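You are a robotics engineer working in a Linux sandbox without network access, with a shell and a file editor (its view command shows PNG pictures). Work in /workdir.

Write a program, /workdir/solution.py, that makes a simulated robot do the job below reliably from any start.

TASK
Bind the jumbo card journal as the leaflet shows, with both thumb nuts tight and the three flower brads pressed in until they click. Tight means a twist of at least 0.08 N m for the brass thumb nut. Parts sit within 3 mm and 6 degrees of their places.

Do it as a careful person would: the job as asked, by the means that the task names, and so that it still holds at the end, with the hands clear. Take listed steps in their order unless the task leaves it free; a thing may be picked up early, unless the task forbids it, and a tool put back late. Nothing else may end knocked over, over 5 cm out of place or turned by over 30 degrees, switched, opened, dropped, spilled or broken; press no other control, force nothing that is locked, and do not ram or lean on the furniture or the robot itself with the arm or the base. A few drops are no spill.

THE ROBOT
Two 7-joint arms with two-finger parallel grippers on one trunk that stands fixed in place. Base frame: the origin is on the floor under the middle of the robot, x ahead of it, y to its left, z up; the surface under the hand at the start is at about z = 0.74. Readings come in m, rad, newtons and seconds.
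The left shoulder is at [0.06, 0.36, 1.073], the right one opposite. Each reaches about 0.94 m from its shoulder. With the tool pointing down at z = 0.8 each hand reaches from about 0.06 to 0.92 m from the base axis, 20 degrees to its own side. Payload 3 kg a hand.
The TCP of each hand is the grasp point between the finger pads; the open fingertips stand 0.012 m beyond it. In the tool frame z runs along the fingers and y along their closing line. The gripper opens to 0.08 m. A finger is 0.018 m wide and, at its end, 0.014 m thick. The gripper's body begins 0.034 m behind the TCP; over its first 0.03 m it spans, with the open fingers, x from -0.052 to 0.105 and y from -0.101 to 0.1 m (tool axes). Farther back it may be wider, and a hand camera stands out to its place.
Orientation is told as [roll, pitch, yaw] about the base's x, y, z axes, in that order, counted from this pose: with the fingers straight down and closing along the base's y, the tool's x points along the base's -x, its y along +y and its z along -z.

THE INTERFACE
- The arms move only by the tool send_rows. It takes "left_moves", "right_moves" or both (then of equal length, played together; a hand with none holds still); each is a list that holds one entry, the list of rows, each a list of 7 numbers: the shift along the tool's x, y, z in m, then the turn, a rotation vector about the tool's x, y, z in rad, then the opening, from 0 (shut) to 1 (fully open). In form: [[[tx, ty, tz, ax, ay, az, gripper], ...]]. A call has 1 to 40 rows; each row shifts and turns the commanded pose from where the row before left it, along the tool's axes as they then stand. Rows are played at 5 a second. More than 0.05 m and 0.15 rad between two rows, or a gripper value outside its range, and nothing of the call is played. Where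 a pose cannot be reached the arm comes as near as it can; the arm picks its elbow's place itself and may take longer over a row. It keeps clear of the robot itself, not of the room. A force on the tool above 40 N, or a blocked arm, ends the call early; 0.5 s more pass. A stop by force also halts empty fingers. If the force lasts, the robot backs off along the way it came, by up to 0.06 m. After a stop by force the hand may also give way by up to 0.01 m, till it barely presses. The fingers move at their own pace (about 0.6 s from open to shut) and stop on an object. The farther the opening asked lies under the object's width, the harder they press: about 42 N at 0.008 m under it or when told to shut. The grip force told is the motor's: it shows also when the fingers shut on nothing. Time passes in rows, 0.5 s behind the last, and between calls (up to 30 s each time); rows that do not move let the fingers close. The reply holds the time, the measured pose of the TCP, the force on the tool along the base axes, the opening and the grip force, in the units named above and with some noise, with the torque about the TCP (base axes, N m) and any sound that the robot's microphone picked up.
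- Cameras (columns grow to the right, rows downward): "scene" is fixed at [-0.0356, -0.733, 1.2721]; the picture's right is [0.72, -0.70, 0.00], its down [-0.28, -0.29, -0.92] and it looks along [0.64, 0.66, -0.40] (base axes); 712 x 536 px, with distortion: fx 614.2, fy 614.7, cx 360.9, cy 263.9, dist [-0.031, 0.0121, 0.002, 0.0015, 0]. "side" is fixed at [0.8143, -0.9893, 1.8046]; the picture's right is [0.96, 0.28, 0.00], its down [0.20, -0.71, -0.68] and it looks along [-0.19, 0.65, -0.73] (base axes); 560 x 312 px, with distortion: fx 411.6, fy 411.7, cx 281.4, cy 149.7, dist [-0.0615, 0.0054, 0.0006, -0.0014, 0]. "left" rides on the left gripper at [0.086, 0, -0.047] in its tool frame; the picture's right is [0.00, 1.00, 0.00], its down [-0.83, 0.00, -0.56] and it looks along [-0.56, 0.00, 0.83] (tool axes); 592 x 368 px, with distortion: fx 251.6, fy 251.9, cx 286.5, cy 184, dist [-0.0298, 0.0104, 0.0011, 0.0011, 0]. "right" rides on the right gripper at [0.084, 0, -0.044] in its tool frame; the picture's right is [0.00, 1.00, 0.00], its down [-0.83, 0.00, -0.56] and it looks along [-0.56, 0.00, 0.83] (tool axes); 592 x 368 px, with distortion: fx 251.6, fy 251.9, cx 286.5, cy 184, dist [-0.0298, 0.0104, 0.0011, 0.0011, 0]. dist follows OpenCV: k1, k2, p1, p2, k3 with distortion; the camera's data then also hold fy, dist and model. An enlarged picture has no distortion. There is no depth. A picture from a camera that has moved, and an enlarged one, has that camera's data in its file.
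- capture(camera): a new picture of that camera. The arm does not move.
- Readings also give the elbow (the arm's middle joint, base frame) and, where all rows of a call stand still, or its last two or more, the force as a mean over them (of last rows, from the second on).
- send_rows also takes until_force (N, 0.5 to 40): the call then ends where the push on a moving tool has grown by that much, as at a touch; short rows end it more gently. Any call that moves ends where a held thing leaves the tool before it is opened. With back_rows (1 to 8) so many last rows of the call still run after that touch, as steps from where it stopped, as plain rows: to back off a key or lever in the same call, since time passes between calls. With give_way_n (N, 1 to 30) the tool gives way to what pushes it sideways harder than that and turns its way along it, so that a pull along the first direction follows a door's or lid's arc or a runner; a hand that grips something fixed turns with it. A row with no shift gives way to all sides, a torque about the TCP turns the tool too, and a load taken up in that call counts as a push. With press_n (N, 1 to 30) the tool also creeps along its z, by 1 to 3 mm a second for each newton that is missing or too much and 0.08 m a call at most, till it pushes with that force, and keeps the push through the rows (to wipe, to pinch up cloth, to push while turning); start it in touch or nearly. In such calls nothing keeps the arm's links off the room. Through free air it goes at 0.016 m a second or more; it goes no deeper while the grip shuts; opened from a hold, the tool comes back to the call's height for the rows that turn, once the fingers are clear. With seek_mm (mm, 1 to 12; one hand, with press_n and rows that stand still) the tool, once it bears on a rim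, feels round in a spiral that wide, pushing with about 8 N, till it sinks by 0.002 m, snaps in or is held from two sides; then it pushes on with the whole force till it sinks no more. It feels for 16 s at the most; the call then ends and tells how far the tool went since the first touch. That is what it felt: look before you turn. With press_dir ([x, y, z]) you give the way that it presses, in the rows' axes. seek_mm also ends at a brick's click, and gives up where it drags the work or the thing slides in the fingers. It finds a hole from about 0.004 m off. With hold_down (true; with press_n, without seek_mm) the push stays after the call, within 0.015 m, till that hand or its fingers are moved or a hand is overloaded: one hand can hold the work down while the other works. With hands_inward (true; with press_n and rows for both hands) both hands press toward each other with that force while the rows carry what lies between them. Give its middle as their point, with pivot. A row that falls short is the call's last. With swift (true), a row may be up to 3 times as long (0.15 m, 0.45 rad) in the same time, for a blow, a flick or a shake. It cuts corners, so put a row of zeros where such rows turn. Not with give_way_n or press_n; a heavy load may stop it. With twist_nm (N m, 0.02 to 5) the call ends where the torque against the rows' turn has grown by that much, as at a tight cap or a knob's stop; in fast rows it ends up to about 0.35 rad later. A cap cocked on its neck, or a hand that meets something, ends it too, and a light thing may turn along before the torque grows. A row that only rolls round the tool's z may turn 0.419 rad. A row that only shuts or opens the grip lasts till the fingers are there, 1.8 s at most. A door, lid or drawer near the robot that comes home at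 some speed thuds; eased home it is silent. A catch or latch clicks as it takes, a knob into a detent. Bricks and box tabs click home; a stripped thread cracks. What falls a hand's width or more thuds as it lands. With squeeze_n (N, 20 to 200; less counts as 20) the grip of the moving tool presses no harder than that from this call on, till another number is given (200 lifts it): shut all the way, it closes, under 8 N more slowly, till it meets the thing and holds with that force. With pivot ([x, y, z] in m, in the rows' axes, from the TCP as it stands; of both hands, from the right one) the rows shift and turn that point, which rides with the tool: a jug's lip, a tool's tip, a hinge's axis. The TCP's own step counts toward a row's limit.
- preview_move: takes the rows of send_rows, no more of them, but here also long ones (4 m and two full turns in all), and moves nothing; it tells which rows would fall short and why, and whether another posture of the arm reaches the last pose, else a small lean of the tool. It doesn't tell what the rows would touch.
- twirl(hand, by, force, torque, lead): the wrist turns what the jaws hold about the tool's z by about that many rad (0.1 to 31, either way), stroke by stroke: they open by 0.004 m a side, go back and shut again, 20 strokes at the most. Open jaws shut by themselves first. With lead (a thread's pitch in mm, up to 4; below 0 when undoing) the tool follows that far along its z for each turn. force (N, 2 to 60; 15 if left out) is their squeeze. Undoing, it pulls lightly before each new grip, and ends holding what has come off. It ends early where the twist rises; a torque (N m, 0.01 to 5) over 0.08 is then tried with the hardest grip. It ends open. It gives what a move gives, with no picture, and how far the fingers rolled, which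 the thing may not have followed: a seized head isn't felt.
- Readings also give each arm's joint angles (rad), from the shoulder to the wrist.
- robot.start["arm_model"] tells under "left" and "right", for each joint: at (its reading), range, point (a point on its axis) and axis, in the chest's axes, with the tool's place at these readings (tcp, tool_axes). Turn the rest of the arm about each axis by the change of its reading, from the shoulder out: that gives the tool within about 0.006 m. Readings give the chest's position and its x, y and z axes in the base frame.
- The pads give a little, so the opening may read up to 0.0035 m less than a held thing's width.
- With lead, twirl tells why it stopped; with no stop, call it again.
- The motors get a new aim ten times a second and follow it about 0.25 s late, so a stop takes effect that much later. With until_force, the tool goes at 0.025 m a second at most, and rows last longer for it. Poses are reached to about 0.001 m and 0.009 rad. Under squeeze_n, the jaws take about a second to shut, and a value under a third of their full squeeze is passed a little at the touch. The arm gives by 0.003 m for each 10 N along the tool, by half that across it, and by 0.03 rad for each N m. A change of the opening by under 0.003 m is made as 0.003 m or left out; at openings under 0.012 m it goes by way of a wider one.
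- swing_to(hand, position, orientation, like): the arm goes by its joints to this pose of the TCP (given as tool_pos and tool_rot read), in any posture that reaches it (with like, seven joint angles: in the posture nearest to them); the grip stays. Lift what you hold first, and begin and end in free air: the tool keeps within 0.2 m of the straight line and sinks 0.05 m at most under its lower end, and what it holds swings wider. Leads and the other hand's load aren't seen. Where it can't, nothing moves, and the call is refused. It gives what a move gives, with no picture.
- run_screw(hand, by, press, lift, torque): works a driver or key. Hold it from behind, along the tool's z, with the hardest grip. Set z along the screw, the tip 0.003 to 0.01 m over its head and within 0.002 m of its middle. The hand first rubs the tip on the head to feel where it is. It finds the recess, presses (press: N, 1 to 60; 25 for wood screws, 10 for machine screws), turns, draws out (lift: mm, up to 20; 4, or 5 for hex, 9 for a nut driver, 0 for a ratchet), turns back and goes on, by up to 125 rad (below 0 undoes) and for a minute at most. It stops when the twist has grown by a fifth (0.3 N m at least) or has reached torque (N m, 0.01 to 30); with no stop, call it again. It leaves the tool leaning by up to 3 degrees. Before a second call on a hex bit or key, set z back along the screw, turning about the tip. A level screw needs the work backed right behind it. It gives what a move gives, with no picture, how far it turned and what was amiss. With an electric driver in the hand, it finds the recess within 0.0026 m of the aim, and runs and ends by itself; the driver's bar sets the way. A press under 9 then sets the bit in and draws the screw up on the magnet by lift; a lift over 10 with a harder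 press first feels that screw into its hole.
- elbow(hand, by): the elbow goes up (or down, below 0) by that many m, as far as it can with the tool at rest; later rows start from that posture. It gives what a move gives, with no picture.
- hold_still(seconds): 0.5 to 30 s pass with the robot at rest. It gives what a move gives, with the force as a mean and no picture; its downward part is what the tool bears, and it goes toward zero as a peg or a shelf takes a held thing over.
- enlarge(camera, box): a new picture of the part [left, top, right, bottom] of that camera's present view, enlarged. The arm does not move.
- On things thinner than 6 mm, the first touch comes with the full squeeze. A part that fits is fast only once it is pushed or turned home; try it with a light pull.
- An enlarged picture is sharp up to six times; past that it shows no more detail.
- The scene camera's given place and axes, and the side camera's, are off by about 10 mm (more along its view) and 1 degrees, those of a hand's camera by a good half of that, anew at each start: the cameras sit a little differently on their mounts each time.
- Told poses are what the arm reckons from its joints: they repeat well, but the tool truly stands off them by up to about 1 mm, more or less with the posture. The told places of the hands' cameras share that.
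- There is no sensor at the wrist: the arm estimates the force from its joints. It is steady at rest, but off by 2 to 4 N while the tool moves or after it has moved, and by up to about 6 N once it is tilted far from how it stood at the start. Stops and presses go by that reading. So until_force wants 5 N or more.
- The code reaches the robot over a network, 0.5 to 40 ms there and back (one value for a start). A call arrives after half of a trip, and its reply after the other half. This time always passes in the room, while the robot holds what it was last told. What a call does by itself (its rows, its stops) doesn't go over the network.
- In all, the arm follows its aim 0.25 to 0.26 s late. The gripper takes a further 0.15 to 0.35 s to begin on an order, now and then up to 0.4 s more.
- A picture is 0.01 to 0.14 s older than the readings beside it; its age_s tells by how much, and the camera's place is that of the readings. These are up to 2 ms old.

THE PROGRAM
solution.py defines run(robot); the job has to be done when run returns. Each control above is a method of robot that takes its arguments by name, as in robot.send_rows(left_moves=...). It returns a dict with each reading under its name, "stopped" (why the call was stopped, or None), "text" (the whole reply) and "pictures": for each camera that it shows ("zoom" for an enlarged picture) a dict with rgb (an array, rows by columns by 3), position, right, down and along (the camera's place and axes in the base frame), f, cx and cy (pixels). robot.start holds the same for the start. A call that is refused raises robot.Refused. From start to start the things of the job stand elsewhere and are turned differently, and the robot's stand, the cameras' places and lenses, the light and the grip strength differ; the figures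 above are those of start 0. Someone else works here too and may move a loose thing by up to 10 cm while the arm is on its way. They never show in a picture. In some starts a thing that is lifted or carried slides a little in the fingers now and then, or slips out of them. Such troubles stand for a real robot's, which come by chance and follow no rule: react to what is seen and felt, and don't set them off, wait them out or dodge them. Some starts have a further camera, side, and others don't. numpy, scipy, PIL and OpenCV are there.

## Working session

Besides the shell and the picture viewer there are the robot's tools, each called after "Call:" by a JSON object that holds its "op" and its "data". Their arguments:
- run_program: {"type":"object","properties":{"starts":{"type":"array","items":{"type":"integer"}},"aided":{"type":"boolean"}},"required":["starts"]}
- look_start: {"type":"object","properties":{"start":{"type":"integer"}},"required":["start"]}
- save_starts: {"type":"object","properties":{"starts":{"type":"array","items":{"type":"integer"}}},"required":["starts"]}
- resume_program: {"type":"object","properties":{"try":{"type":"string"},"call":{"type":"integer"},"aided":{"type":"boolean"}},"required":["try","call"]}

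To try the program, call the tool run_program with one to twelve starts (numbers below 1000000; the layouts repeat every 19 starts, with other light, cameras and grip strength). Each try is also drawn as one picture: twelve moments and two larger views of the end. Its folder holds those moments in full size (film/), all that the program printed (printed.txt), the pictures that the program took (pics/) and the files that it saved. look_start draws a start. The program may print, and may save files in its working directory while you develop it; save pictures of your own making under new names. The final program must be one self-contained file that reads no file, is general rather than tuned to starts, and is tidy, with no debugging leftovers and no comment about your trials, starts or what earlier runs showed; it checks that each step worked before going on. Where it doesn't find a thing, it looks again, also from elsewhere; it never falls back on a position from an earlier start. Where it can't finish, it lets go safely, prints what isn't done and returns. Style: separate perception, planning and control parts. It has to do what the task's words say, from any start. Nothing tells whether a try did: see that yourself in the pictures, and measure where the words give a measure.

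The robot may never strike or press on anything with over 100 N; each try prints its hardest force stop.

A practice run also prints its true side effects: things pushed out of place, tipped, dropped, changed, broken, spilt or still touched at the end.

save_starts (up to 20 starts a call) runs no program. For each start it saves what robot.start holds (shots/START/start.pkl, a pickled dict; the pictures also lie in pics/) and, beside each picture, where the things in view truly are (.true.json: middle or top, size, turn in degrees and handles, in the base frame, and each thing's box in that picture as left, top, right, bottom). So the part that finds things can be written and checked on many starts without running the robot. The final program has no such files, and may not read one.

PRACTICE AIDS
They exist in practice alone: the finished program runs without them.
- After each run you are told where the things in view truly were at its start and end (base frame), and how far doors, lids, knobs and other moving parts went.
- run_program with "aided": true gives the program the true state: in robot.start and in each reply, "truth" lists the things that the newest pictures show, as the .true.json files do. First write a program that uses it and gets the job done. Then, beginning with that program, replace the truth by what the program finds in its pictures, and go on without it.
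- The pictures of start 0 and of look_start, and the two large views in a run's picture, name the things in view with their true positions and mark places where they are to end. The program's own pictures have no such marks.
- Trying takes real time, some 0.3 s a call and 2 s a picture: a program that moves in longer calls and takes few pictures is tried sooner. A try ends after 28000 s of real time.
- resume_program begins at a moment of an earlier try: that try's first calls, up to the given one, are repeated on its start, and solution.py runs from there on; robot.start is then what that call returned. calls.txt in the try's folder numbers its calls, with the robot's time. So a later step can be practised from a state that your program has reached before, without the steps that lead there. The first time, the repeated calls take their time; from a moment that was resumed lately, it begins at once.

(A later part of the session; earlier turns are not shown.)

```bash
cd /workdir && cat src/00_head.py src/10_geometry.py src/15_kit.py
```

```text
"""Bind the jumbo card journal: stack beads and pages on the posts, fit the cover, the nuts and the brads."""

from collections import namedtuple
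from dataclasses import dataclass
from functools import cached_property, lru_cache
from itertools import product

import cv2
import numpy as np
from scipy.spatial.transform import Rotation

# ----------------------------------------------------------------------------
# Dimensions of the robot and of the kit (metres, radians)
# ----------------------------------------------------------------------------

MM = 1e-3
DEG = np.pi / 180
UP = np.array([0.0, 0.0, 1.0])
TABLE_Z = 0.74

TOOL_DOWN = np.diag([-1.0, 1.0, -1.0])
SHOULDER = np.array([0.06, 0.36, 1.073])
FULL_GAP = 0.08
FINGERTIP = 0.012
CAMERA_PLACE = np.array([85.8, 0.0, -47.5]) * MM
CAMERA_TILT = 0.5977
# Outline of a finger pad as the hand camera sees it: tool x, depth behind the gripping face, tool z.
PAD_OUTLINE = MM * np.array([
    (9.27, 7.8, -6.32), (9.16, 9.32, -6.04), (9.01, 9.39, 8.05), (7.5, 8.25, 10.7), (7.03, 0, 10.88),
    (5.0, 0, 11.7), (2.42, 0, 11.82), (-0.5, 1.3, 11.93), (-2.2, 0, 11.84), (-5.42, 0, 11.57),
    (-7.92, 0, 9.79), (-8.7, 0, 5.5), (-8.3, 1.39, 3.0), (-8.55, 0, 0.8), (-8.43, 0, -5.66), (-8.38, 8.23, -5.92)])


# ----------------------------------------------------------------------------
# Geometry
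# ----------------------------------------------------------------------------

def unit(v):
    v = np.asarray(v, float)
    return v / np.maximum(np.linalg.norm(v, axis=-1, keepdims=True), 1e-12)


def wrap(angle):
    return (angle + np.pi) % (2 * np.pi) - np.pi


def angle_between(a, b):
    return float(np.arccos(np.clip(unit(a) @ unit(b), -1, 1)))


def turn(rotvec):
    return cv2.Rodrigues(np.asarray(rotvec, float))[0]


def frame_about(axis):
    """A rotation matrix whose third column is the axis."""
    z = unit(axis)
    x = unit(np.cross([0, 1, 0] if abs(z[1]) < 0.9 else [1, 0, 0], z))
    return np.column_stack([x, np.cross(z, x), z])


class Pose:
    """A rigid transform; calling it maps points, @ chains it."""

    def __init__(self, R=np.eye(3), t=(0, 0, 0)):
        self.R = np.array(R, float)
        self.t = np.array(t, float)

    def __call__(self, points):
        return np.asarray(points, float) @ self.R.T + self.t

    def __matmul__(self, other):
        return Pose(self.R @ other.R, self(other.t))

    def inv(self):
        return Pose(self.R.T, -self.t @ self.R)

    def shifted(self, by):
        return Pose(self.R, self.t + by)

    def raised(self, by):
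        return self.shifted(by * UP)

    def at_height(self, z):
        return self.raised(z - self.t[2])

    def turned(self, rotvec, about):
        R = turn(rotvec)
        return Pose(R @ self.R, about + R @ (self.t - about))

    @property
    def axis(self):
        return self.R[:, 2]

    @property
    def yaw(self):
        return float(np.arctan2(self.R[1, 0], self.R[0, 0]))


def flat_pose(position, yaw=0.0):
    return Pose(turn(yaw * UP), position)


def tool_pose(position, roll=0.0, pitch=0.0, yaw=0.0):
    return Pose(Rotation.from_euler("xyz", [roll, pitch, yaw]).as_matrix() @ TOOL_DOWN, position)


def tool_angles(pose):
    """Roll, pitch and yaw of a tool pose, as the robot tells them."""
    R = pose.R @ TOOL_DOWN
    return np.array([np.arctan2(R[2, 1], R[2, 2]), -np.arcsin(np.clip(R[2, 0], -1, 1)), np.arctan2(R[1, 0], R[0, 0])])


def rotation_between(a, b):
    """The rotation vector, in the axes of pose a, that turns it like pose b."""
    return Rotation.from_matrix(a.R.T @ b.R).as_rotvec()


def grid_points(*axes):
    return np.stack(np.meshgrid(*axes, indexing="ij"), -1).reshape(-1, len(axes))


@dataclass
class Solid:
    """A box, or a drum about its own z, given by the pose of its middle and its half sizes."""

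    pose: Pose
    half: np.ndarray
    round: bool = False

    def moved(self, pose):
        return Solid(pose @ self.pose, self.half, self.round)

    @cached_property
    def bounds(self):
        reach = np.abs(self.pose.R) @ self.half
        return self.pose.t - reach, self.pose.t + reach

    def local(self, points):
        return (points - self.pose.t) @ self.pose.R

    def distance(self, points):
        q = self.local(points)
        beyond = np.abs(q) - self.half
        if self.round:
            beyond = np.stack([np.hypot(q[..., 0], q[..., 1]) - self.half[0], beyond[..., 2]], -1)
        return np.linalg.norm(np.maximum(beyond, 0), axis=-1) + np.minimum(beyond.max(-1), 0)

    def hides(self, eye, points, grown=-0.03 * MM):
        """Whether the solid lies between the eye and each point."""
        origin, half = self.local(eye), self.half + grown
        d = self.local(points) - origin
        d = np.where(np.abs(d) < 1e-9, 1e-9, d)
        a, b = (-half - origin) / d, (half - origin) / d
        enter, leave = np.minimum(a, b).max(-1), np.maximum(a, b).min(-1)
        if self.round:
            square = (d[..., :2] ** 2).sum(-1)
            nearest = -(d[..., :2] @ origin[:2]) / square
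            chord = np.sqrt(np.maximum(nearest ** 2 - (origin[:2] @ origin[:2] - half[0] ** 2) / square, 0))
            enter, leave = np.maximum(enter, nearest - chord), np.minimum(leave, nearest + chord)
        return (enter < leave) & (enter < 1) & (leave > 0)

    def surface(self, spacing):
        """Points spread over the solid's surface."""
        cube = grid_points(*[np.linspace(-1, 1, int(np.ceil(2 * size / spacing)) + 1) for size in self.half])
        cube = cube[np.abs(cube).max(1) == 1]
        if self.round:
            cube[:, :2] = unit(cube[:, :2]) * np.abs(cube[:, :2]).max(1, keepdims=True)
        return self.pose(cube * self.half)


def box(low, high):
    """A box between two corners given in millimetres."""
    low, high = MM * np.array(low, float), MM * np.array(high, float)
    return Solid(Pose(t=(low + high) / 2), np.abs(high - low) / 2)


def drum(radius, low, high, x=0, y=0):
    """An upright cylinder given in millimetres."""
    return Solid(Pose(t=MM * np.array([x, y, (low + high) / 2])), MM * np.array([radius, radius, (high - low) / 2]), True)


def clearance(solids, points, enough):
    """The least distance from the solids of each group of points (the last but one axis), up to enough."""
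    every = points.reshape(-1, 3)
    low, high = every.min(0) - enough, every.max(0) + enough
    least = np.full(points.shape[:-2], enough)
    for solid in solids:
        if (solid.bounds[0] < high).all() and (solid.bounds[1] > low).all():
            least = np.minimum(least, solid.distance(points).min(-1))
    return least


def in_sight(solids, eye, points, grown=-0.03 * MM):
    seen = np.ones(np.shape(points)[:-1], bool)
    for solid in solids:
        seen &= ~solid.hides(eye, points, grown)
    return seen


# An outline is an array of rows: x, y, z of a point on an edge, then the edge's direction.

def line_edge(a, b, count, margin=0.1):
    a, b = np.asarray(a, float), np.asarray(b, float)
    share = np.linspace(margin, 1 - margin, count)[:, None]
    return np.hstack([a + share * (b - a), np.tile(unit(b - a), (count, 1))])


def circle_edge(centre, radius, count):
    a = (np.arange(count) + 0.5) * 2 * np.pi / count
    cos, sin, zero = np.cos(a), np.sin(a), np.zeros(count)
    return np.column_stack([centre[0] + radius * cos, centre[1] + radius * sin, centre[2] + zero, -sin, cos, zero])


def rectangle_edge(x0, x1, y0, y1, z, count):
    """The outline of a level rectangle given in millimetres."""
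    corners = MM * np.array([(x0, y0, z), (x1, y0, z), (x1, y1, z), (x0, y1, z)])
    return np.vstack([line_edge(a, b, count) for a, b in zip(corners, np.roll(corners, -1, axis=0))])


def flank_edge(solid, eye, count):
    """The two lines along which the eye sees the sides of an upright drum end."""
    x, y, _ = solid.local(eye)
    radius, _, height = solid.half
    angles = np.arctan2(y, x) + np.array([-1, 1]) * np.arccos(radius / max(np.hypot(x, y), radius))
    sides = solid.pose.t + radius * np.column_stack([np.cos(angles), np.sin(angles), (0, 0)])
    return np.vstack([line_edge(side - height * UP, side + height * UP, count, 0.15) for side in sides])


def placed_outline(pose, outline):
    return np.hstack([pose(outline[:, :3]), outline[:, 3:] @ pose.R.T])


# ----------------------------------------------------------------------------
# Models of the hand and of the kit (sizes in millimetres)
# ----------------------------------------------------------------------------

def finger_solids(gap):
    segments = (((-9, 0, -6), (9, 14.5, 12)), ((-10, 8, -14), (10, 21, -6)), ((-10.5, 11, -36), (10.5, 27, -14)))
    return [box(*(np.array(segment) + (0, gap / MM / 2, 0)) * (1, side, 1)) for segment in segments for side in (-1, 1)]


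@lru_cache(maxsize=None)
def finger_points(gap):
    """Points on the fingers, close together round the tips."""
    rim = np.vstack([np.linspace(a, b, int(np.linalg.norm((b - a)[::2]) / (2.5 * MM)) + 1, endpoint=False)
                     for a, b in zip(PAD_OUTLINE[1:14], PAD_OUTLINE[2:15])]) * (1, 0, 1)
    tips = [(rim + (0, gap / 2 + depth * MM, 0)) * (1, side, 1) for depth in (0, 5, 10, 14.5) for side in (-1, 1)]
    return np.vstack(tips + [solid.surface(8 * MM) for solid in finger_solids(gap)[2:]])


PALM_POINTS = np.vstack([box(low, high).surface(spacing * MM) for low, high, spacing in (
    ((-20, -100, -34), (20, 100, -34), 8), ((-31, -102, -110), (31, 102, -50), 30), ((-52, -16, -80), (-30, 16, -46), 12),
    ((40, -30, -49), (96, 30, -49), 10), ((100, -30, -90), (112, 30, -70), 15), ((-50, -50, -250), (50, 50, -130), 50))])


class Round:
    """A turned part. Its z points up once it is fitted; its origin is the middle of the first drum, the one to grip."""

    def __init__(self, drums, rings, brass):
        self.solids = [drum(*sizes) for sizes in drums]
        self.rings = np.vstack([circle_edge((0, 0, z * MM), radius * MM, int(12 + 3 * radius)) for radius, z in rings])
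        self.reversible = len(drums) == 1
        self.handle = self.solids[0]
        self.radius, _, self.half_height = self.handle.half
        self.foot = -min(low for _, low, _ in drums) * MM
        self.points = np.vstack([solid.surface(4 * MM) for solid in self.solids])
        self.skin = self.handle.surface(2.6 * MM)
        self.brass = np.full(len(self.skin), brass)

    def jaw_lines(self, pose, along):
        """Directions in which the jaws can close on the part, with its width; along is a level one to include."""
        level = unit(np.cross(UP if abs(pose.axis[2]) < np.cos(4 * DEG) else along, pose.axis))
        return [(turn(pose.axis * spin) @ level, 2 * self.radius) for spin in np.arange(0, 360, 15) * DEG]

    def silhouette(self, eye):
        return [flank_edge(solid, eye, int(1.6 * solid.half[2] / MM)) for solid in self.solids]

    def outline(self, eye):
        outline = np.vstack([self.rings] + self.silhouette(eye))
        return outline[in_sight(self.solids, eye, outline[:, :3])]


class Brad(Round):
    """A brass head with a rounded upper edge and a flower on top, on a pin."""

    def __init__(self):
        super().__init__([(7.95, -3, 3), (1.46, -9, -3)], [(7.95, -3), (6.77, 4.2)], True)
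        self.brass = (self.skin[:, 2] < self.half_height) | (np.hypot(*self.skin.T[:2]) > 7 * MM)

    def silhouette(self, eye):
        edge = circle_edge((0, 0, self.half_height), 6.75 * MM, 36)
        outward, sight = unit(edge[:, :3] * (1, 1, 0)), eye - edge[:, :3]
        slope = np.arctan(-(outward * sight).sum(1) / sight[:, 2])
        edge[:, :3] += 1.2 * MM * (np.cos(slope)[:, None] * outward + np.sin(slope)[:, None] * UP)
        return super().silhouette(eye) + [edge[slope > 0]]


class Card:
    """A page or a cover. Its origin is the middle of its upper face, its y points to the spine."""

    reversible = False

    def __init__(self, length, width, thickness, block, panel, holes, posts=()):
        x, y = length / 2, width / 2
        self.foot = thickness * MM
        self.sheet = box((-x, -y, -thickness), (x, y, 0))
        self.handle = box((block[0], block[2], 0), (block[1], block[3], 8.4))
        self.posts = [drum(2.45, 0, POST_HEIGHT / MM - 1.8, *post[:2] / MM) for post in posts]
        self.solids = [self.sheet, self.handle] + self.posts
        self.marks = np.vstack([rectangle_edge(-x, x, -y, y, 0, 16), rectangle_edge(*panel, 0, 14),
                                rectangle_edge(*block, 8.4, 7)]
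                               + [circle_edge(centre, radius * MM, 16) for centre, radius in holes])
        self.points = np.vstack([self.sheet.surface(10 * MM), self.handle.surface(10 * MM)])

    def jaw_lines(self, pose, _along):
        return [(sign * pose.R[:, k], 2 * self.handle.half[k]) for k in (0, 1) for sign in (-1, 1)]

    def outline(self, eye):
        outline = np.vstack([self.marks] + [flank_edge(post, eye, 12) for post in self.posts])
        return outline[in_sight(self.solids[1:], eye, outline[:, :3])]


class Post:
    """The threaded end of a binding post. Its origin is the middle of its tip."""

    solids = [drum(2.49, -11, -1.8), drum(2.38, -35, -12)]

    def outline(self, eye):
        outline = np.vstack([circle_edge((0, 0, 0), 1.5 * MM, 14), circle_edge((0, 0, -1.8 * MM), 2.49 * MM, 20)]
                            + [flank_edge(solid, eye, 12) for solid in self.solids])
        return outline[(outline[:, 2] != -1.8 * MM) | (outline[:, :2] @ eye[:2] < 0)]


POST_HEIGHT = 63.4 * MM
POSTS = MM * np.array([(36, 42.5, 0), (-36, 42.5, 0)])
BRAD_HOLES = MM * np.array([(-41, 13.9, 0), (-41, -11.1, 0), (-41, -36.1, 0)])

BEAD = Round([(7.47, -4.47, 4.47)], [(7.47, 4.47), (7.47, -4.47), (3.05, 4.47), (3.05, -4.47)], False)
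NUT = Round([(10.2, -3.7, 3.7), (6.43, -6.85, -3.7), (9.0, 3.7, 5.3)],
            [(10.2, 3.7), (10.2, -3.7), (9.0, 5.3), (6.43, -6.85), (2.8, -6.85)], True)
BRAD = Brad()
PAGE = Card(124, 104, 1.5, (-15, 15, -20, 10), (-48.15, 44.25, -39.7, 28.05), [(post, 3.35) for post in POSTS])
COVER = Card(130, 108, 2.4, (-15, 15, -28, 12), (-26.6, 56, -46.2, 25),
             [(post, 3.1) for post in POSTS] + [(hole, 2.1) for hole in BRAD_HOLES])
BACK_COVER = Card(130, 108, 2.4, (-15, 15, -20, 10), (-26.6, 56, -46.2, 25), [], POSTS)

# The work board has its origin in the middle of its upper face, under the jig.
BOARD_Z = TABLE_Z + 0.01
BOARD = box((-150, -370, -10), (150, 370, 0))
TABLE = box((-405, -600, -60), (390, 600, -10))
HOLDER = box((-127, -358, 0), (-103, -238, 10))
COVER_REST = box((7, -204, 0), (137, -96, 8))
LEAFLET = box((0, -211, -5), (150, 211, 330)).moved(Pose(turn((0, 31 * DEG, 0)), (0.173, 0, -0.006)))
BRACKETS = [box(np.multiply(low, (sx, sy, 1)), (73.5 * sx, 62.5 * sy, 5))
            for low in ((41.5, 54.5, 0), (65.5, 30.5, 0)) for sx in (-1, 1) for sy in (-1, 1)]
FIXTURES = [TABLE, BOARD, HOLDER, COVER_REST, LEAFLET] + BRACKETS

SHAPES = {"brown bead": BEAD, "white bead": BEAD, "nut": NUT, "brad": BRAD, "front cover": COVER,
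          "green page": PAGE, "pink page": PAGE, "yellow page": PAGE, "blue page": PAGE}
# Hues as log(red / green) and log(blue / green), against the grey of the table.
CARD_HUES = {"green page": (-0.22, -0.45), "pink page": (0.36, 0.11), "yellow page": (0.17, -0.78),
             "blue page": (-0.22, 0.29), "front cover": (-0.6, 0.06)}


@dataclass(eq=False)
class Part:
    kind: str
    pose: Pose

    @property
    def shape(self):
        return SHAPES[self.kind]

    @property
    def solids(self):
        return [solid.moved(self.pose) for solid in self.shape.solids]
```

```bash
cd /workdir && cat src/20_views.py src/22_survey.py src/24_parts.py
```

```text
# ----------------------------------------------------------------------------
# Perception: pictures and model fitting
# ----------------------------------------------------------------------------

def nominal_mount():
    sin, cos = np.sin(CAMERA_TILT), np.cos(CAMERA_TILT)
    return Pose(np.array([[0, 1, 0], [-cos, 0, -sin], [-sin, 0, cos]]).T, CAMERA_PLACE)


class View:
    """An undistorted picture from a hand camera, with the poses of the tool and of the camera."""

    def __init__(self, picture, tool, mount, gap):
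        self.rgb = np.ascontiguousarray(picture["rgb"][..., :3])
        self.smooth = cv2.GaussianBlur(self.rgb.astype(np.float32), (0, 0), 0.9)
        self.f = float(picture["f"])
        self.centre = np.array([picture["cx"], picture["cy"]], float)
        self.tool, self.camera = tool, tool @ mount
        self.fingers = [solid.moved(tool) for solid in finger_solids(gap)]

    @property
    def eye(self):
        return self.camera.t

    def project(self, points):
        q = (np.asarray(points, float) - self.eye) @ self.camera.R
        return self.centre + self.f * q[..., :2] / np.maximum(q[..., 2:], 1e-3)

    def rays(self, pixels):
        x = (np.asarray(pixels, float) - self.centre) / self.f
        return unit(np.concatenate([x, np.ones_like(x[..., :1])], -1) @ self.camera.R.T)

    def on_plane(self, pixels, z):
        rays = self.rays(pixels)
        return self.eye + rays * (z - self.eye[2]) / np.minimum(rays[..., 2:], -1e-3)

    def scale_at(self, point):
        """Pixels per metre at that point."""
        return self.f / max((point - self.eye) @ self.camera.axis, 1e-3)

    def in_frame(self, pixels, margin=2):
        size = np.array(self.rgb.shape[1::-1])
        return np.all((pixels >= margin) & (pixels <= size - 1 - margin), axis=-1)

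    def shows(self, points, margin=2):
        """Whether each point is in the picture and not behind a finger."""
        return self.in_frame(self.project(points), margin) & in_sight(self.fingers, self.eye, points, 0.3 * MM)

    def sample(self, pixels, method=cv2.INTER_LINEAR):
        pixels = np.asarray(pixels, np.float32)
        table = pixels if pixels.ndim == 3 else pixels.reshape(1, -1, 2)
        colours = cv2.remap(self.smooth, table, None, method, borderMode=cv2.BORDER_REPLICATE)
        return colours.reshape(pixels.shape[:-1] + (3,))

    def colours(self, points):
        return self.sample(self.project(points))

    def project_outline(self, outline):
        """Pixels of an outline's points and the normals of its edges in the picture."""
        pixels = self.project(outline[:, :3])
        along = unit(self.project(outline[:, :3] + 1e-4 * outline[:, 3:6]) - pixels)
        return pixels, np.column_stack([along[:, 1], -along[:, 0]])


def find_edges(view, pixels, normals, reach):
    """Offset along each normal of the best colour edge within reach (pixels), and its contrast."""
    step = 0.5 if reach < 8 else 1.0
    steps = np.arange(-np.ceil(reach) - 2, np.ceil(reach) + 2.01, step)
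    profile = np.sqrt(np.maximum(view.sample(pixels[:, None] + steps[:, None] * normals[:, None], cv2.INTER_CUBIC), 0) + 30)
    span = int(round(1 / step))
    slope = np.linalg.norm(profile[:, 2 * span:] - profile[:, :-2 * span], axis=-1)
    steps = steps[span + 1:-span - 1]
    before, here, after = slope[:, :-2], slope[:, 1:-1], slope[:, 2:]
    merit = np.where((here >= before) & (here >= after), np.sqrt(here) * (1 - 0.45 * (steps / (reach + 1)) ** 2), 0)
    rows, best = np.arange(len(pixels)), merit.argmax(1)
    b, h, a = before[rows, best], here[rows, best], after[rows, best]
    offset = steps[best] + step * np.clip(0.5 * (b - a) / np.minimum(b - 2 * h + a, -1e-6), -1, 1)
    return offset, np.where(merit[rows, best] > 0, h, 0)


def visible_outline(view, shape, pose, blockers=()):
    """The part of a shape's outline, in the base frame, that the view should show."""
    outline = placed_outline(pose, shape.outline(pose.inv()(view.eye)))
    return outline[view.shows(outline[:, :3], 4) & in_sight(blockers, view.eye, outline[:, :3], -0.7 * MM)]


Fit = namedtuple("Fit", "pose support count")
GOOD_SUPPORT = 0.7


def refine(views, shape, pose, reach, spread, blockers=(), slack=0.25 * MM):
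    """Move a shape until its outline lies on the edges in the views.

    reach is how far from the outline edges are sought at first. spread tells how far the pose is expected to shift
    along and to turn about the base axes, slack how far each view may be off by itself.
    The result's support is the share of the outline that ends on an edge.
    """
    stiffness = np.diag(1 / np.r_[spread, np.full(2 * len(views), slack + 1e-6)] ** 2)
    moved = np.zeros(len(stiffness))
    hits = count = 0
    for reach in np.r_[reach, np.geomspace(reach, 0.25 * MM, 6), 0.25 * MM]:
        normal_matrix, gradient = stiffness.copy(), -stiffness @ moved
        hits = count = 0
        for index, view in enumerate(views):
            outline = visible_outline(view, shape, pose, blockers)
            if len(outline) == 0:
                continue
            unknowns = np.r_[0:6, 6 + 2 * index, 7 + 2 * index]
            pixels, normals = view.project_outline(outline)
            scale = view.scale_at(outline[:, :3].mean(0))
            reach_px = max(2.5, reach * scale)
            offset, contrast = find_edges(view, pixels + scale * moved[unknowns[6:]], normals, reach_px)
            q = (outline[:, :3] - view.eye) @ view.camera.R
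            slope = np.column_stack([normals, -(normals * q[:, :2]).sum(1) / q[:, 2]]) * (view.f / q[:, 2:])
            slope = slope @ view.camera.R.T
            jacobian = np.hstack([slope, np.cross(outline[:, :3] - pose.t, slope), scale * normals])
            clear = np.clip((contrast - 0.15) / 0.35, 0, 1)
            weight = 0.3 * clear / (1 + (offset / (0.35 * reach_px)) ** 2) ** 2
            normal_matrix[np.ix_(unknowns, unknowns)] += jacobian.T @ (jacobian * weight[:, None])
            gradient[unknowns] += jacobian.T @ (weight * offset)
            hits += (clear * (np.abs(offset) < max(1.2, 0.25 * MM * scale))).sum()
            count += len(offset)
        step = np.linalg.solve(normal_matrix, gradient)
        moved += step
        pose = Pose(turn(step[3:6]) @ pose.R, pose.t + step[:3])
    return Fit(pose, hits / max(count, 1), count)


def pad_corners(side):
    return PAD_OUTLINE * [1, side, 1] + [0, side * FULL_GAP / 2, 0]


class OpenPads:
    """The edges of the open finger pads that the hand's own camera sees."""

    @staticmethod
    def outline(_eye):
        edges = ((1, 16), (3, 10), (5, 2), (8, 3), (9, 3), (10, 6), (11, 3), (13, 9), (14, 10), (15, 10))
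        return np.vstack([line_edge(corners[i], corners[(i + 1) % len(corners)], count, 0.15)
                          for corners in (pad_corners(-1), pad_corners(1)) for i, count in edges])


class PadView(View):
    """A picture of one open finger, taken as if the camera sat exactly on its mount."""

    def __init__(self, picture, side):
        super().__init__(picture, Pose(), nominal_mount(), FULL_GAP)
        self.side, self.fingers = side, []

    def pad_ray(self):
        """The ray to the middle of the dark pad, and how well its silhouette matched."""
        corners = pad_corners(self.side)
        middle = self.project(corners.mean(0))
        darkness = cv2.resize(-np.sqrt(self.smooth.max(-1)), None, fx=0.25, fy=0.25, interpolation=cv2.INTER_AREA)
        darkness = cv2.copyMakeBorder(darkness, 45, 45, 45, 45, cv2.BORDER_REPLICATE)
        found = []
        for size in (0.82, 0.9, 1.0, 1.1, 1.22):
            shape = np.zeros((91, 91), np.float32)
            cv2.fillPoly(shape, [np.int32(16 * (45 + size * (self.project(corners) - middle) / 4))], 1, shift=4)
            _, match, _, place = cv2.minMaxLoc(cv2.matchTemplate(darkness, shape, cv2.TM_CCOEFF_NORMED))
            found.append((match, place))
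        match, place = max(found)
        return self.rays(4 * np.array(place) + 1.5), match


def calibrate_mount(views):
    """The camera's true pose in the tool frame, from pictures of the hand's own open fingers."""
    lhs, rhs = np.zeros((3, 3)), np.zeros(3)
    for side in (-1, 1):
        ray, _ = max((view.pad_ray() for view in views if view.side == side), key=lambda found: found[1])
        across = np.eye(3) - np.outer(ray, ray)
        lhs += across
        rhs += across @ (CAMERA_PLACE - pad_corners(side).mean(0))

    fit = refine(views, OpenPads(), Pose(t=np.linalg.solve(lhs, rhs)), 1.6 * MM, [0.01] * 3 + [0.008] * 3, slack=0)
    return fit._replace(pose=fit.pose.inv() @ nominal_mount())


# ----------------------------------------------------------------------------
# Perception: the whole table from above
# ----------------------------------------------------------------------------

PLAN_CORNER = np.array([0.26, -0.70])
PLAN_SIZE = (800, 1400)
PLAN_Z = BOARD_Z + 0.002
OVERHEAD = np.array([0.6, 0.0, 3.0])
DIRECTIONS = 8


def plan_cells(points):
    """Row and column of points in the plan, which has a cell for each square millimetre of the table."""
    return (np.asarray(points)[..., :2] - PLAN_CORNER) / MM


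def plan_point(cell, z=PLAN_Z):
    return np.r_[PLAN_CORNER + MM * np.asarray(cell), z]


def peak(image):
    return np.array(np.unravel_index(np.argmax(image), image.shape))


def edge_maps(colours, full_contrast):
    """For each direction of the normal, counted from the columns' axis, how clear an edge each pixel shows (0 to 1)."""
    across, down = (cv2.Scharr(colours, cv2.CV_32F, dx, 1 - dx) / 16 for dx in (1, 0))
    xx, xy, yy = (np.einsum("ijk,ijk->ij", a, b) for a, b in ((across, across), (across, down), (down, down)))
    clear = np.clip(1.25 * np.sqrt(xx + yy) / full_contrast - 0.25, 0, 1) / (xx + yy + 1e-9) ** 4
    normals = np.float32([(np.cos(a), np.sin(a)) for a in np.arange(DIRECTIONS) * np.pi / DIRECTIONS])
    return np.array([clear * np.square(np.square(c * c * xx + 2 * c * s * xy + s * s * yy)) for c, s in normals])


def widened(maps, width):
    return np.array([cv2.dilate(layer, cv2.getStructuringElement(cv2.MORPH_ELLIPSE, (width, width))) for layer in maps])


def direction_of(normals):
    return np.round(np.arctan2(normals[:, 1], normals[:, 0]) * DIRECTIONS / np.pi).astype(int) % DIRECTIONS


def shifted_matches(maps, cells, normals, reach):
    """How well edges (cells as row and column, normals as column and row) match the maps, for each shift within reach."""
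    windows = np.lib.stride_tricks.sliding_window_view(maps, (2 * reach + 1,) * 2, axis=(1, 2))
    rows, columns = np.clip(np.round(cells).astype(int) - reach, 0, np.array(windows.shape[1:3]) - 1).T
    return windows[direction_of(normals), rows, columns].mean(0)


def rectified(views):
    """Log colours of the plan against the table's grey, from views that share an eye, and which cells they show."""
    cells = np.float32([(300, 500), (300, 900), (600, 500), (600, 900)])
    total, weights = np.zeros(PLAN_SIZE + (3,), np.float32), np.zeros(PLAN_SIZE, np.float32)
    for view in views:
        usable = np.pad(np.ones(np.subtract(view.rgb.shape[:2], 2), np.uint8), 1)
        for finger in view.fingers:
            cv2.fillConvexPoly(usable, cv2.convexHull(np.int32(view.project(finger.surface(1.0)))), 0)
        feather = np.clip(cv2.distanceTransform(usable, cv2.DIST_L1, 3) - 2, 0, 40)
        warp = cv2.getPerspectiveTransform(np.float32(view.project([plan_point(cell) for cell in cells])), cells[:, ::-1].copy())
        weight = cv2.warpPerspective(feather, warp, PLAN_SIZE[::-1])
        total += weight[..., None] * cv2.warpPerspective(np.log(view.smooth + 8), warp, PLAN_SIZE[::-1])
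        weights += weight
    colours, shown = total / np.maximum(weights, 1e-6)[..., None], weights > 0
    samples = colours[::4, ::4][shown[::4, ::4]]
    warmth = samples[:, 0] - samples[:, 2]
    return colours - np.median(samples[np.abs(warmth - np.percentile(warmth, 25)) < 0.08], axis=0), shown


def roundness(maps):
    """For each cell, how fully it is enclosed by edges at the distance of a small part's rim."""
    maps = widened(maps, 3)
    angles = np.arange(2 * DIRECTIONS) * np.pi / DIRECTIONS
    rings = [sum(np.roll(maps[k % DIRECTIONS], (-round(radius * np.sin(a)), -round(radius * np.cos(a))), (0, 1))
                 for k, a in enumerate(angles)) for radius in (6, 7.5, 9, 11)]
    return cv2.GaussianBlur(np.max(rings, axis=0) / len(angles), (0, 0), 0.7)


class Plan:
    """The table from above, put together from groups of views; each cell comes from the eye most nearly over it."""

    def __init__(self, groups):
        self.views = [view for views in groups for view in views]
        self.colours = np.zeros(PLAN_SIZE + (3,), np.float32)
        self.edges = np.zeros((DIRECTIONS,) + PLAN_SIZE, np.float32)
        self.roundness = np.zeros(PLAN_SIZE, np.float32)
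        self.eyes = np.full(PLAN_SIZE + (3,), OVERHEAD, np.float32)
        nearest = np.full(PLAN_SIZE, np.inf)
        rows, columns = np.indices(PLAN_SIZE, sparse=True)
        for views in groups:
            colours, shown = rectified(views)
            row, column = plan_cells(views[0].eye)
            distance = np.hypot(rows - row, columns - column)
            taken = (distance < nearest) & (cv2.erode(np.uint8(shown), np.ones((25, 25))) > 0)
            edges = edge_maps(colours, 0.22)
            np.copyto(nearest, distance, where=taken)
            np.copyto(self.colours, colours, where=taken[..., None])
            np.copyto(self.eyes, views[0].eye, where=taken[..., None])
            np.copyto(self.edges, edges, where=taken)
            np.copyto(self.roundness, roundness(edges), where=taken)
        self.edges = widened(self.edges, 3)

    def views_of(self, points):
        return [view for view in self.views if view.in_frame(view.project(points)).any()]

    def at_height(self, point, z):
        """Where a thing that the plan shows at this point is, if it is at height z."""
        eye = self.eyes[tuple(np.clip(np.int32(plan_cells(point)), 0, np.subtract(PLAN_SIZE, 1)))]
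        return eye + (point - eye) * (z - eye[2]) / (point[2] - eye[2])

    def match(self, outline, centre, yaws, reach):
        """The level pose, near the centre, in which an outline best matches the plan's edges."""
        found = []
        for yaw in yaws:
            placed = placed_outline(flat_pose(centre, yaw), outline)
            matches = shifted_matches(self.edges, plan_cells(placed), placed[:, 3:5] * (1, -1), reach)
            found.append((matches.max(), flat_pose(centre + MM * np.r_[peak(matches) - reach, 0], yaw)))
        return max(found, key=lambda item: item[0])[1]

    def find_board(self):
        warmth = np.clip((self.colours[::4, ::4, 0] - self.colours[::4, ::4, 2] - 0.2) / 0.1, -1, 1)
        found = []
        for yaw in np.arange(-60, 61, 3) * DEG:
            template = np.zeros((211, 211), np.float32)
            corners = BOARD.moved(flat_pose((0, 0, 0), yaw)).surface(1.0)
            cv2.fillConvexPoly(template, cv2.convexHull(np.int32(105.5 + corners[:, 1::-1] / (4 * MM))), 1)
            cover = cv2.filter2D(warmth, -1, template, borderType=cv2.BORDER_CONSTANT)
            found.append((cover.max(), yaw, plan_point(4 * peak(cover), BOARD_Z)))
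        _, yaw, centre = max(found, key=lambda item: item[0])
        outline = np.vstack([rectangle_edge(-150, 150, -370, 370, 0, 60), rectangle_edge(-73.5, 73.5, -62.5, 62.5, 0, 30)])
        return self.match(outline, centre, yaw + np.arange(-4, 4.1, 0.2) * DEG, 25)

    def find_card(self, kind, hiding):
        """The fit of a page or of the front cover; what lies under the hiding solids is left out."""
        shape = SHAPES[kind]
        hue = self.colours[::4, ::4, ::2] - self.colours[::4, ::4, 1:2]
        alike = np.float32(np.linalg.norm(hue - CARD_HUES[kind], axis=-1) < 0.4 * np.linalg.norm(CARD_HUES[kind]))
        cells = np.argwhere(alike)
        points = np.column_stack([PLAN_CORNER + 4 * MM * cells, np.full(len(cells), BOARD_Z)])
        alike[tuple(cells.T)] = in_sight(hiding, OVERHEAD, points, 0.01)
        share = cv2.GaussianBlur(alike, (0, 0), 10)
        fits = []
        for _ in range(3):
            cell = peak(share)
            cv2.circle(share, (int(cell[1]), int(cell[0])), 15, 0, -1)
            pose = self.match(shape.marks[shape.marks[:, 2] == 0], plan_point(4 * cell), np.arange(0, 360, 2) * DEG, 45)
            views = self.views_of(pose(shape.points))
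            for z in PLAN_Z + MM * np.array([0, 8, -10, -5]):
                fit = Fit(Pose(pose.R, self.at_height(pose.t, z)), 0, 0)
                for reach in (5 * MM, 3 * MM):
                    fit = refine(views, shape, fit.pose, reach, [0.01] * 3 + [0.15] * 3, slack=MM)
                if fit.support > 0.8:
                    return fit
                fits.append(fit)
        return max(fits, key=lambda fit: fit.support)

    def find_spots(self, solids):
        """Places on the solids that look like small parts, each with its roundness."""
        rest, spots = self.roundness.copy(), []
        heights = np.arange(0.83, TABLE_Z, -MM)
        while rest.max() > 0.5:
            cell = peak(rest)
            ray = np.array([self.at_height(plan_point(cell), z) for z in heights])
            landed = clearance(solids, ray[:, None] - 7 * MM * UP, MM) <= 0
            if landed.any():
                spots.append((ray[np.argmax(landed)], float(rest.max())))
            cv2.circle(rest, (int(cell[1]), int(cell[0])), 13, 0, -1)
        return spots


# ----------------------------------------------------------------------------
# Perception: small parts from close by
# ----------------------------------------------------------------------------

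PATCH_SCALE = 1.5 / MM
PATCH_HALF = 60


def spread_axes(spacing):
    """Directions all over the sphere, straight up first."""
    return [turn(azimuth * UP) @ (np.sin(tilt), 0, np.cos(tilt))
            for tilt in np.linspace(0, np.pi, round(np.pi / spacing) + 1)
            for azimuth in np.linspace(0, 2 * np.pi, max(round(2 * np.pi * np.sin(tilt) / spacing), 1), endpoint=False)]


class Patch:
    """The edges that a view shows round a point, at a coarse scale, for trying a shape at many shifts at once."""

    def __init__(self, view, centre, shifts):
        self.view, self.middle = view, view.project(centre)
        self.zoom = PATCH_SCALE / view.scale_at(centre)
        pixels = self.middle + (np.indices((2 * PATCH_HALF + 1,) * 2).T - PATCH_HALF) / self.zoom
        blurred = cv2.GaussianBlur(view.smooth, (0, 0), 0.4 / self.zoom)
        colours = cv2.remap(blurred, np.float32(pixels), None, cv2.INTER_LINEAR, borderMode=cv2.BORDER_REPLICATE)
        edges = edge_maps(np.log(colours + 15), 0.3)
        self.edges = 0.5 * (edges + widened(edges, 3))
        cells = np.round((view.project(centre + shifts) - self.middle) * self.zoom).astype(int)
        self.reach = min(np.abs(cells).max(), PATCH_HALF - 20)
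        self.columns, self.rows = (np.clip(cells, -self.reach, self.reach) + self.reach).T

    def matches(self, shape, pose):
        """The number of outline points that lie on edges at each shift, and the number tried."""
        outline = placed_outline(pose, shape.outline(pose.inv()(self.view.eye)))
        pixels, normals = self.view.project_outline(outline)
        cells = ((pixels - self.middle) * self.zoom + PATCH_HALF)[:, ::-1]
        return len(cells) * shifted_matches(self.edges, cells, normals, self.reach)[self.rows, self.columns], len(cells)


def skin_colours(view, shape, pose):
    """The colours on the visible surface of a turned part, and whether each should be brass."""
    seen = in_sight(shape.solids, pose.inv()(view.eye), shape.skin) & view.shows(pose(shape.skin))
    return view.colours(pose(0.9 * shape.skin))[seen], shape.brass[seen]


def colour_mismatch(views, shape, pose):
    """The share of the surface, glare aside, that is brass where it should not be or the other way round."""
    colours, expected = map(np.concatenate, zip(*(skin_colours(view, shape, pose) for view in views)))
    brass = colours[:, 1] + 8 > 2.15 * (colours[:, 2] + 8)
    return ((brass != expected) & (colours[:, 1] < 245)).sum() / max(len(colours), 1)


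def search_round(patches, shape, centre, shifts, axes, blockers, keep):
    """The best fit of a turned part among the given directions of its axis and shifts from the centre."""
    views = [patch.view for patch in patches]
    rough = []
    for axis in axes:
        pose = Pose(frame_about(axis), centre)
        hits, counts = zip(*(patch.matches(shape, pose) for patch in patches))
        share = sum(hits) / sum(counts)
        rough.append(Fit(pose.shifted(shifts[share.argmax()]), share.max(), sum(counts)))

    def judged(fits):
        fits = [fit._replace(support=fit.support - 0.5 * colour_mismatch(views, shape, fit.pose)) for fit in fits]
        return sorted(fits, key=lambda fit: -fit.support)

    rough = judged(sorted(rough, key=lambda fit: -fit.support)[:4 * keep])[:keep]
    return judged([refine(views, shape, fit.pose, 1.5 * MM, [0.002] * 3 + [0.2] * 3, blockers, 0.5 * MM) for fit in rough])[0]


def kind_of(views, shape, pose):
    if shape is not BEAD:
        return "nut" if shape is NUT else "brad"
    brightness = np.concatenate([skin_colours(view, shape, pose)[0][:, 1] / np.median(view.smooth[::8, ::8, 1]) for view in views])
    return "white bead" if np.percentile(brightness, 65) > 0.85 else "brown bead"


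def recognise(views, centre, blockers):
    """The bead, nut or brad that the views show near the centre, if any."""
    shifts = MM * grid_points(np.arange(-11, 12), np.arange(-11, 12), np.arange(-12, 13))
    patches = [Patch(view, centre, shifts) for view in views]
    found = []
    for axes, keep, convincing in (([UP], 1, 0.85), (spread_axes(18 * DEG), 5, GOOD_SUPPORT)):
        for shape in (BEAD, BRAD, NUT):
            tried = [axis for axis in axes if axis[2] > -0.01 or not shape.reversible]
            fit = search_round(patches, shape, centre, shifts, tried, blockers, keep)
            found.append((fit.support * min(fit.count / (30 * len(views)), 1), shape, fit.pose))
        support, shape, pose = max(found, key=lambda item: item[0])
        if support > convincing:
            return Part(kind_of(views, shape, pose), pose)
    return None
```

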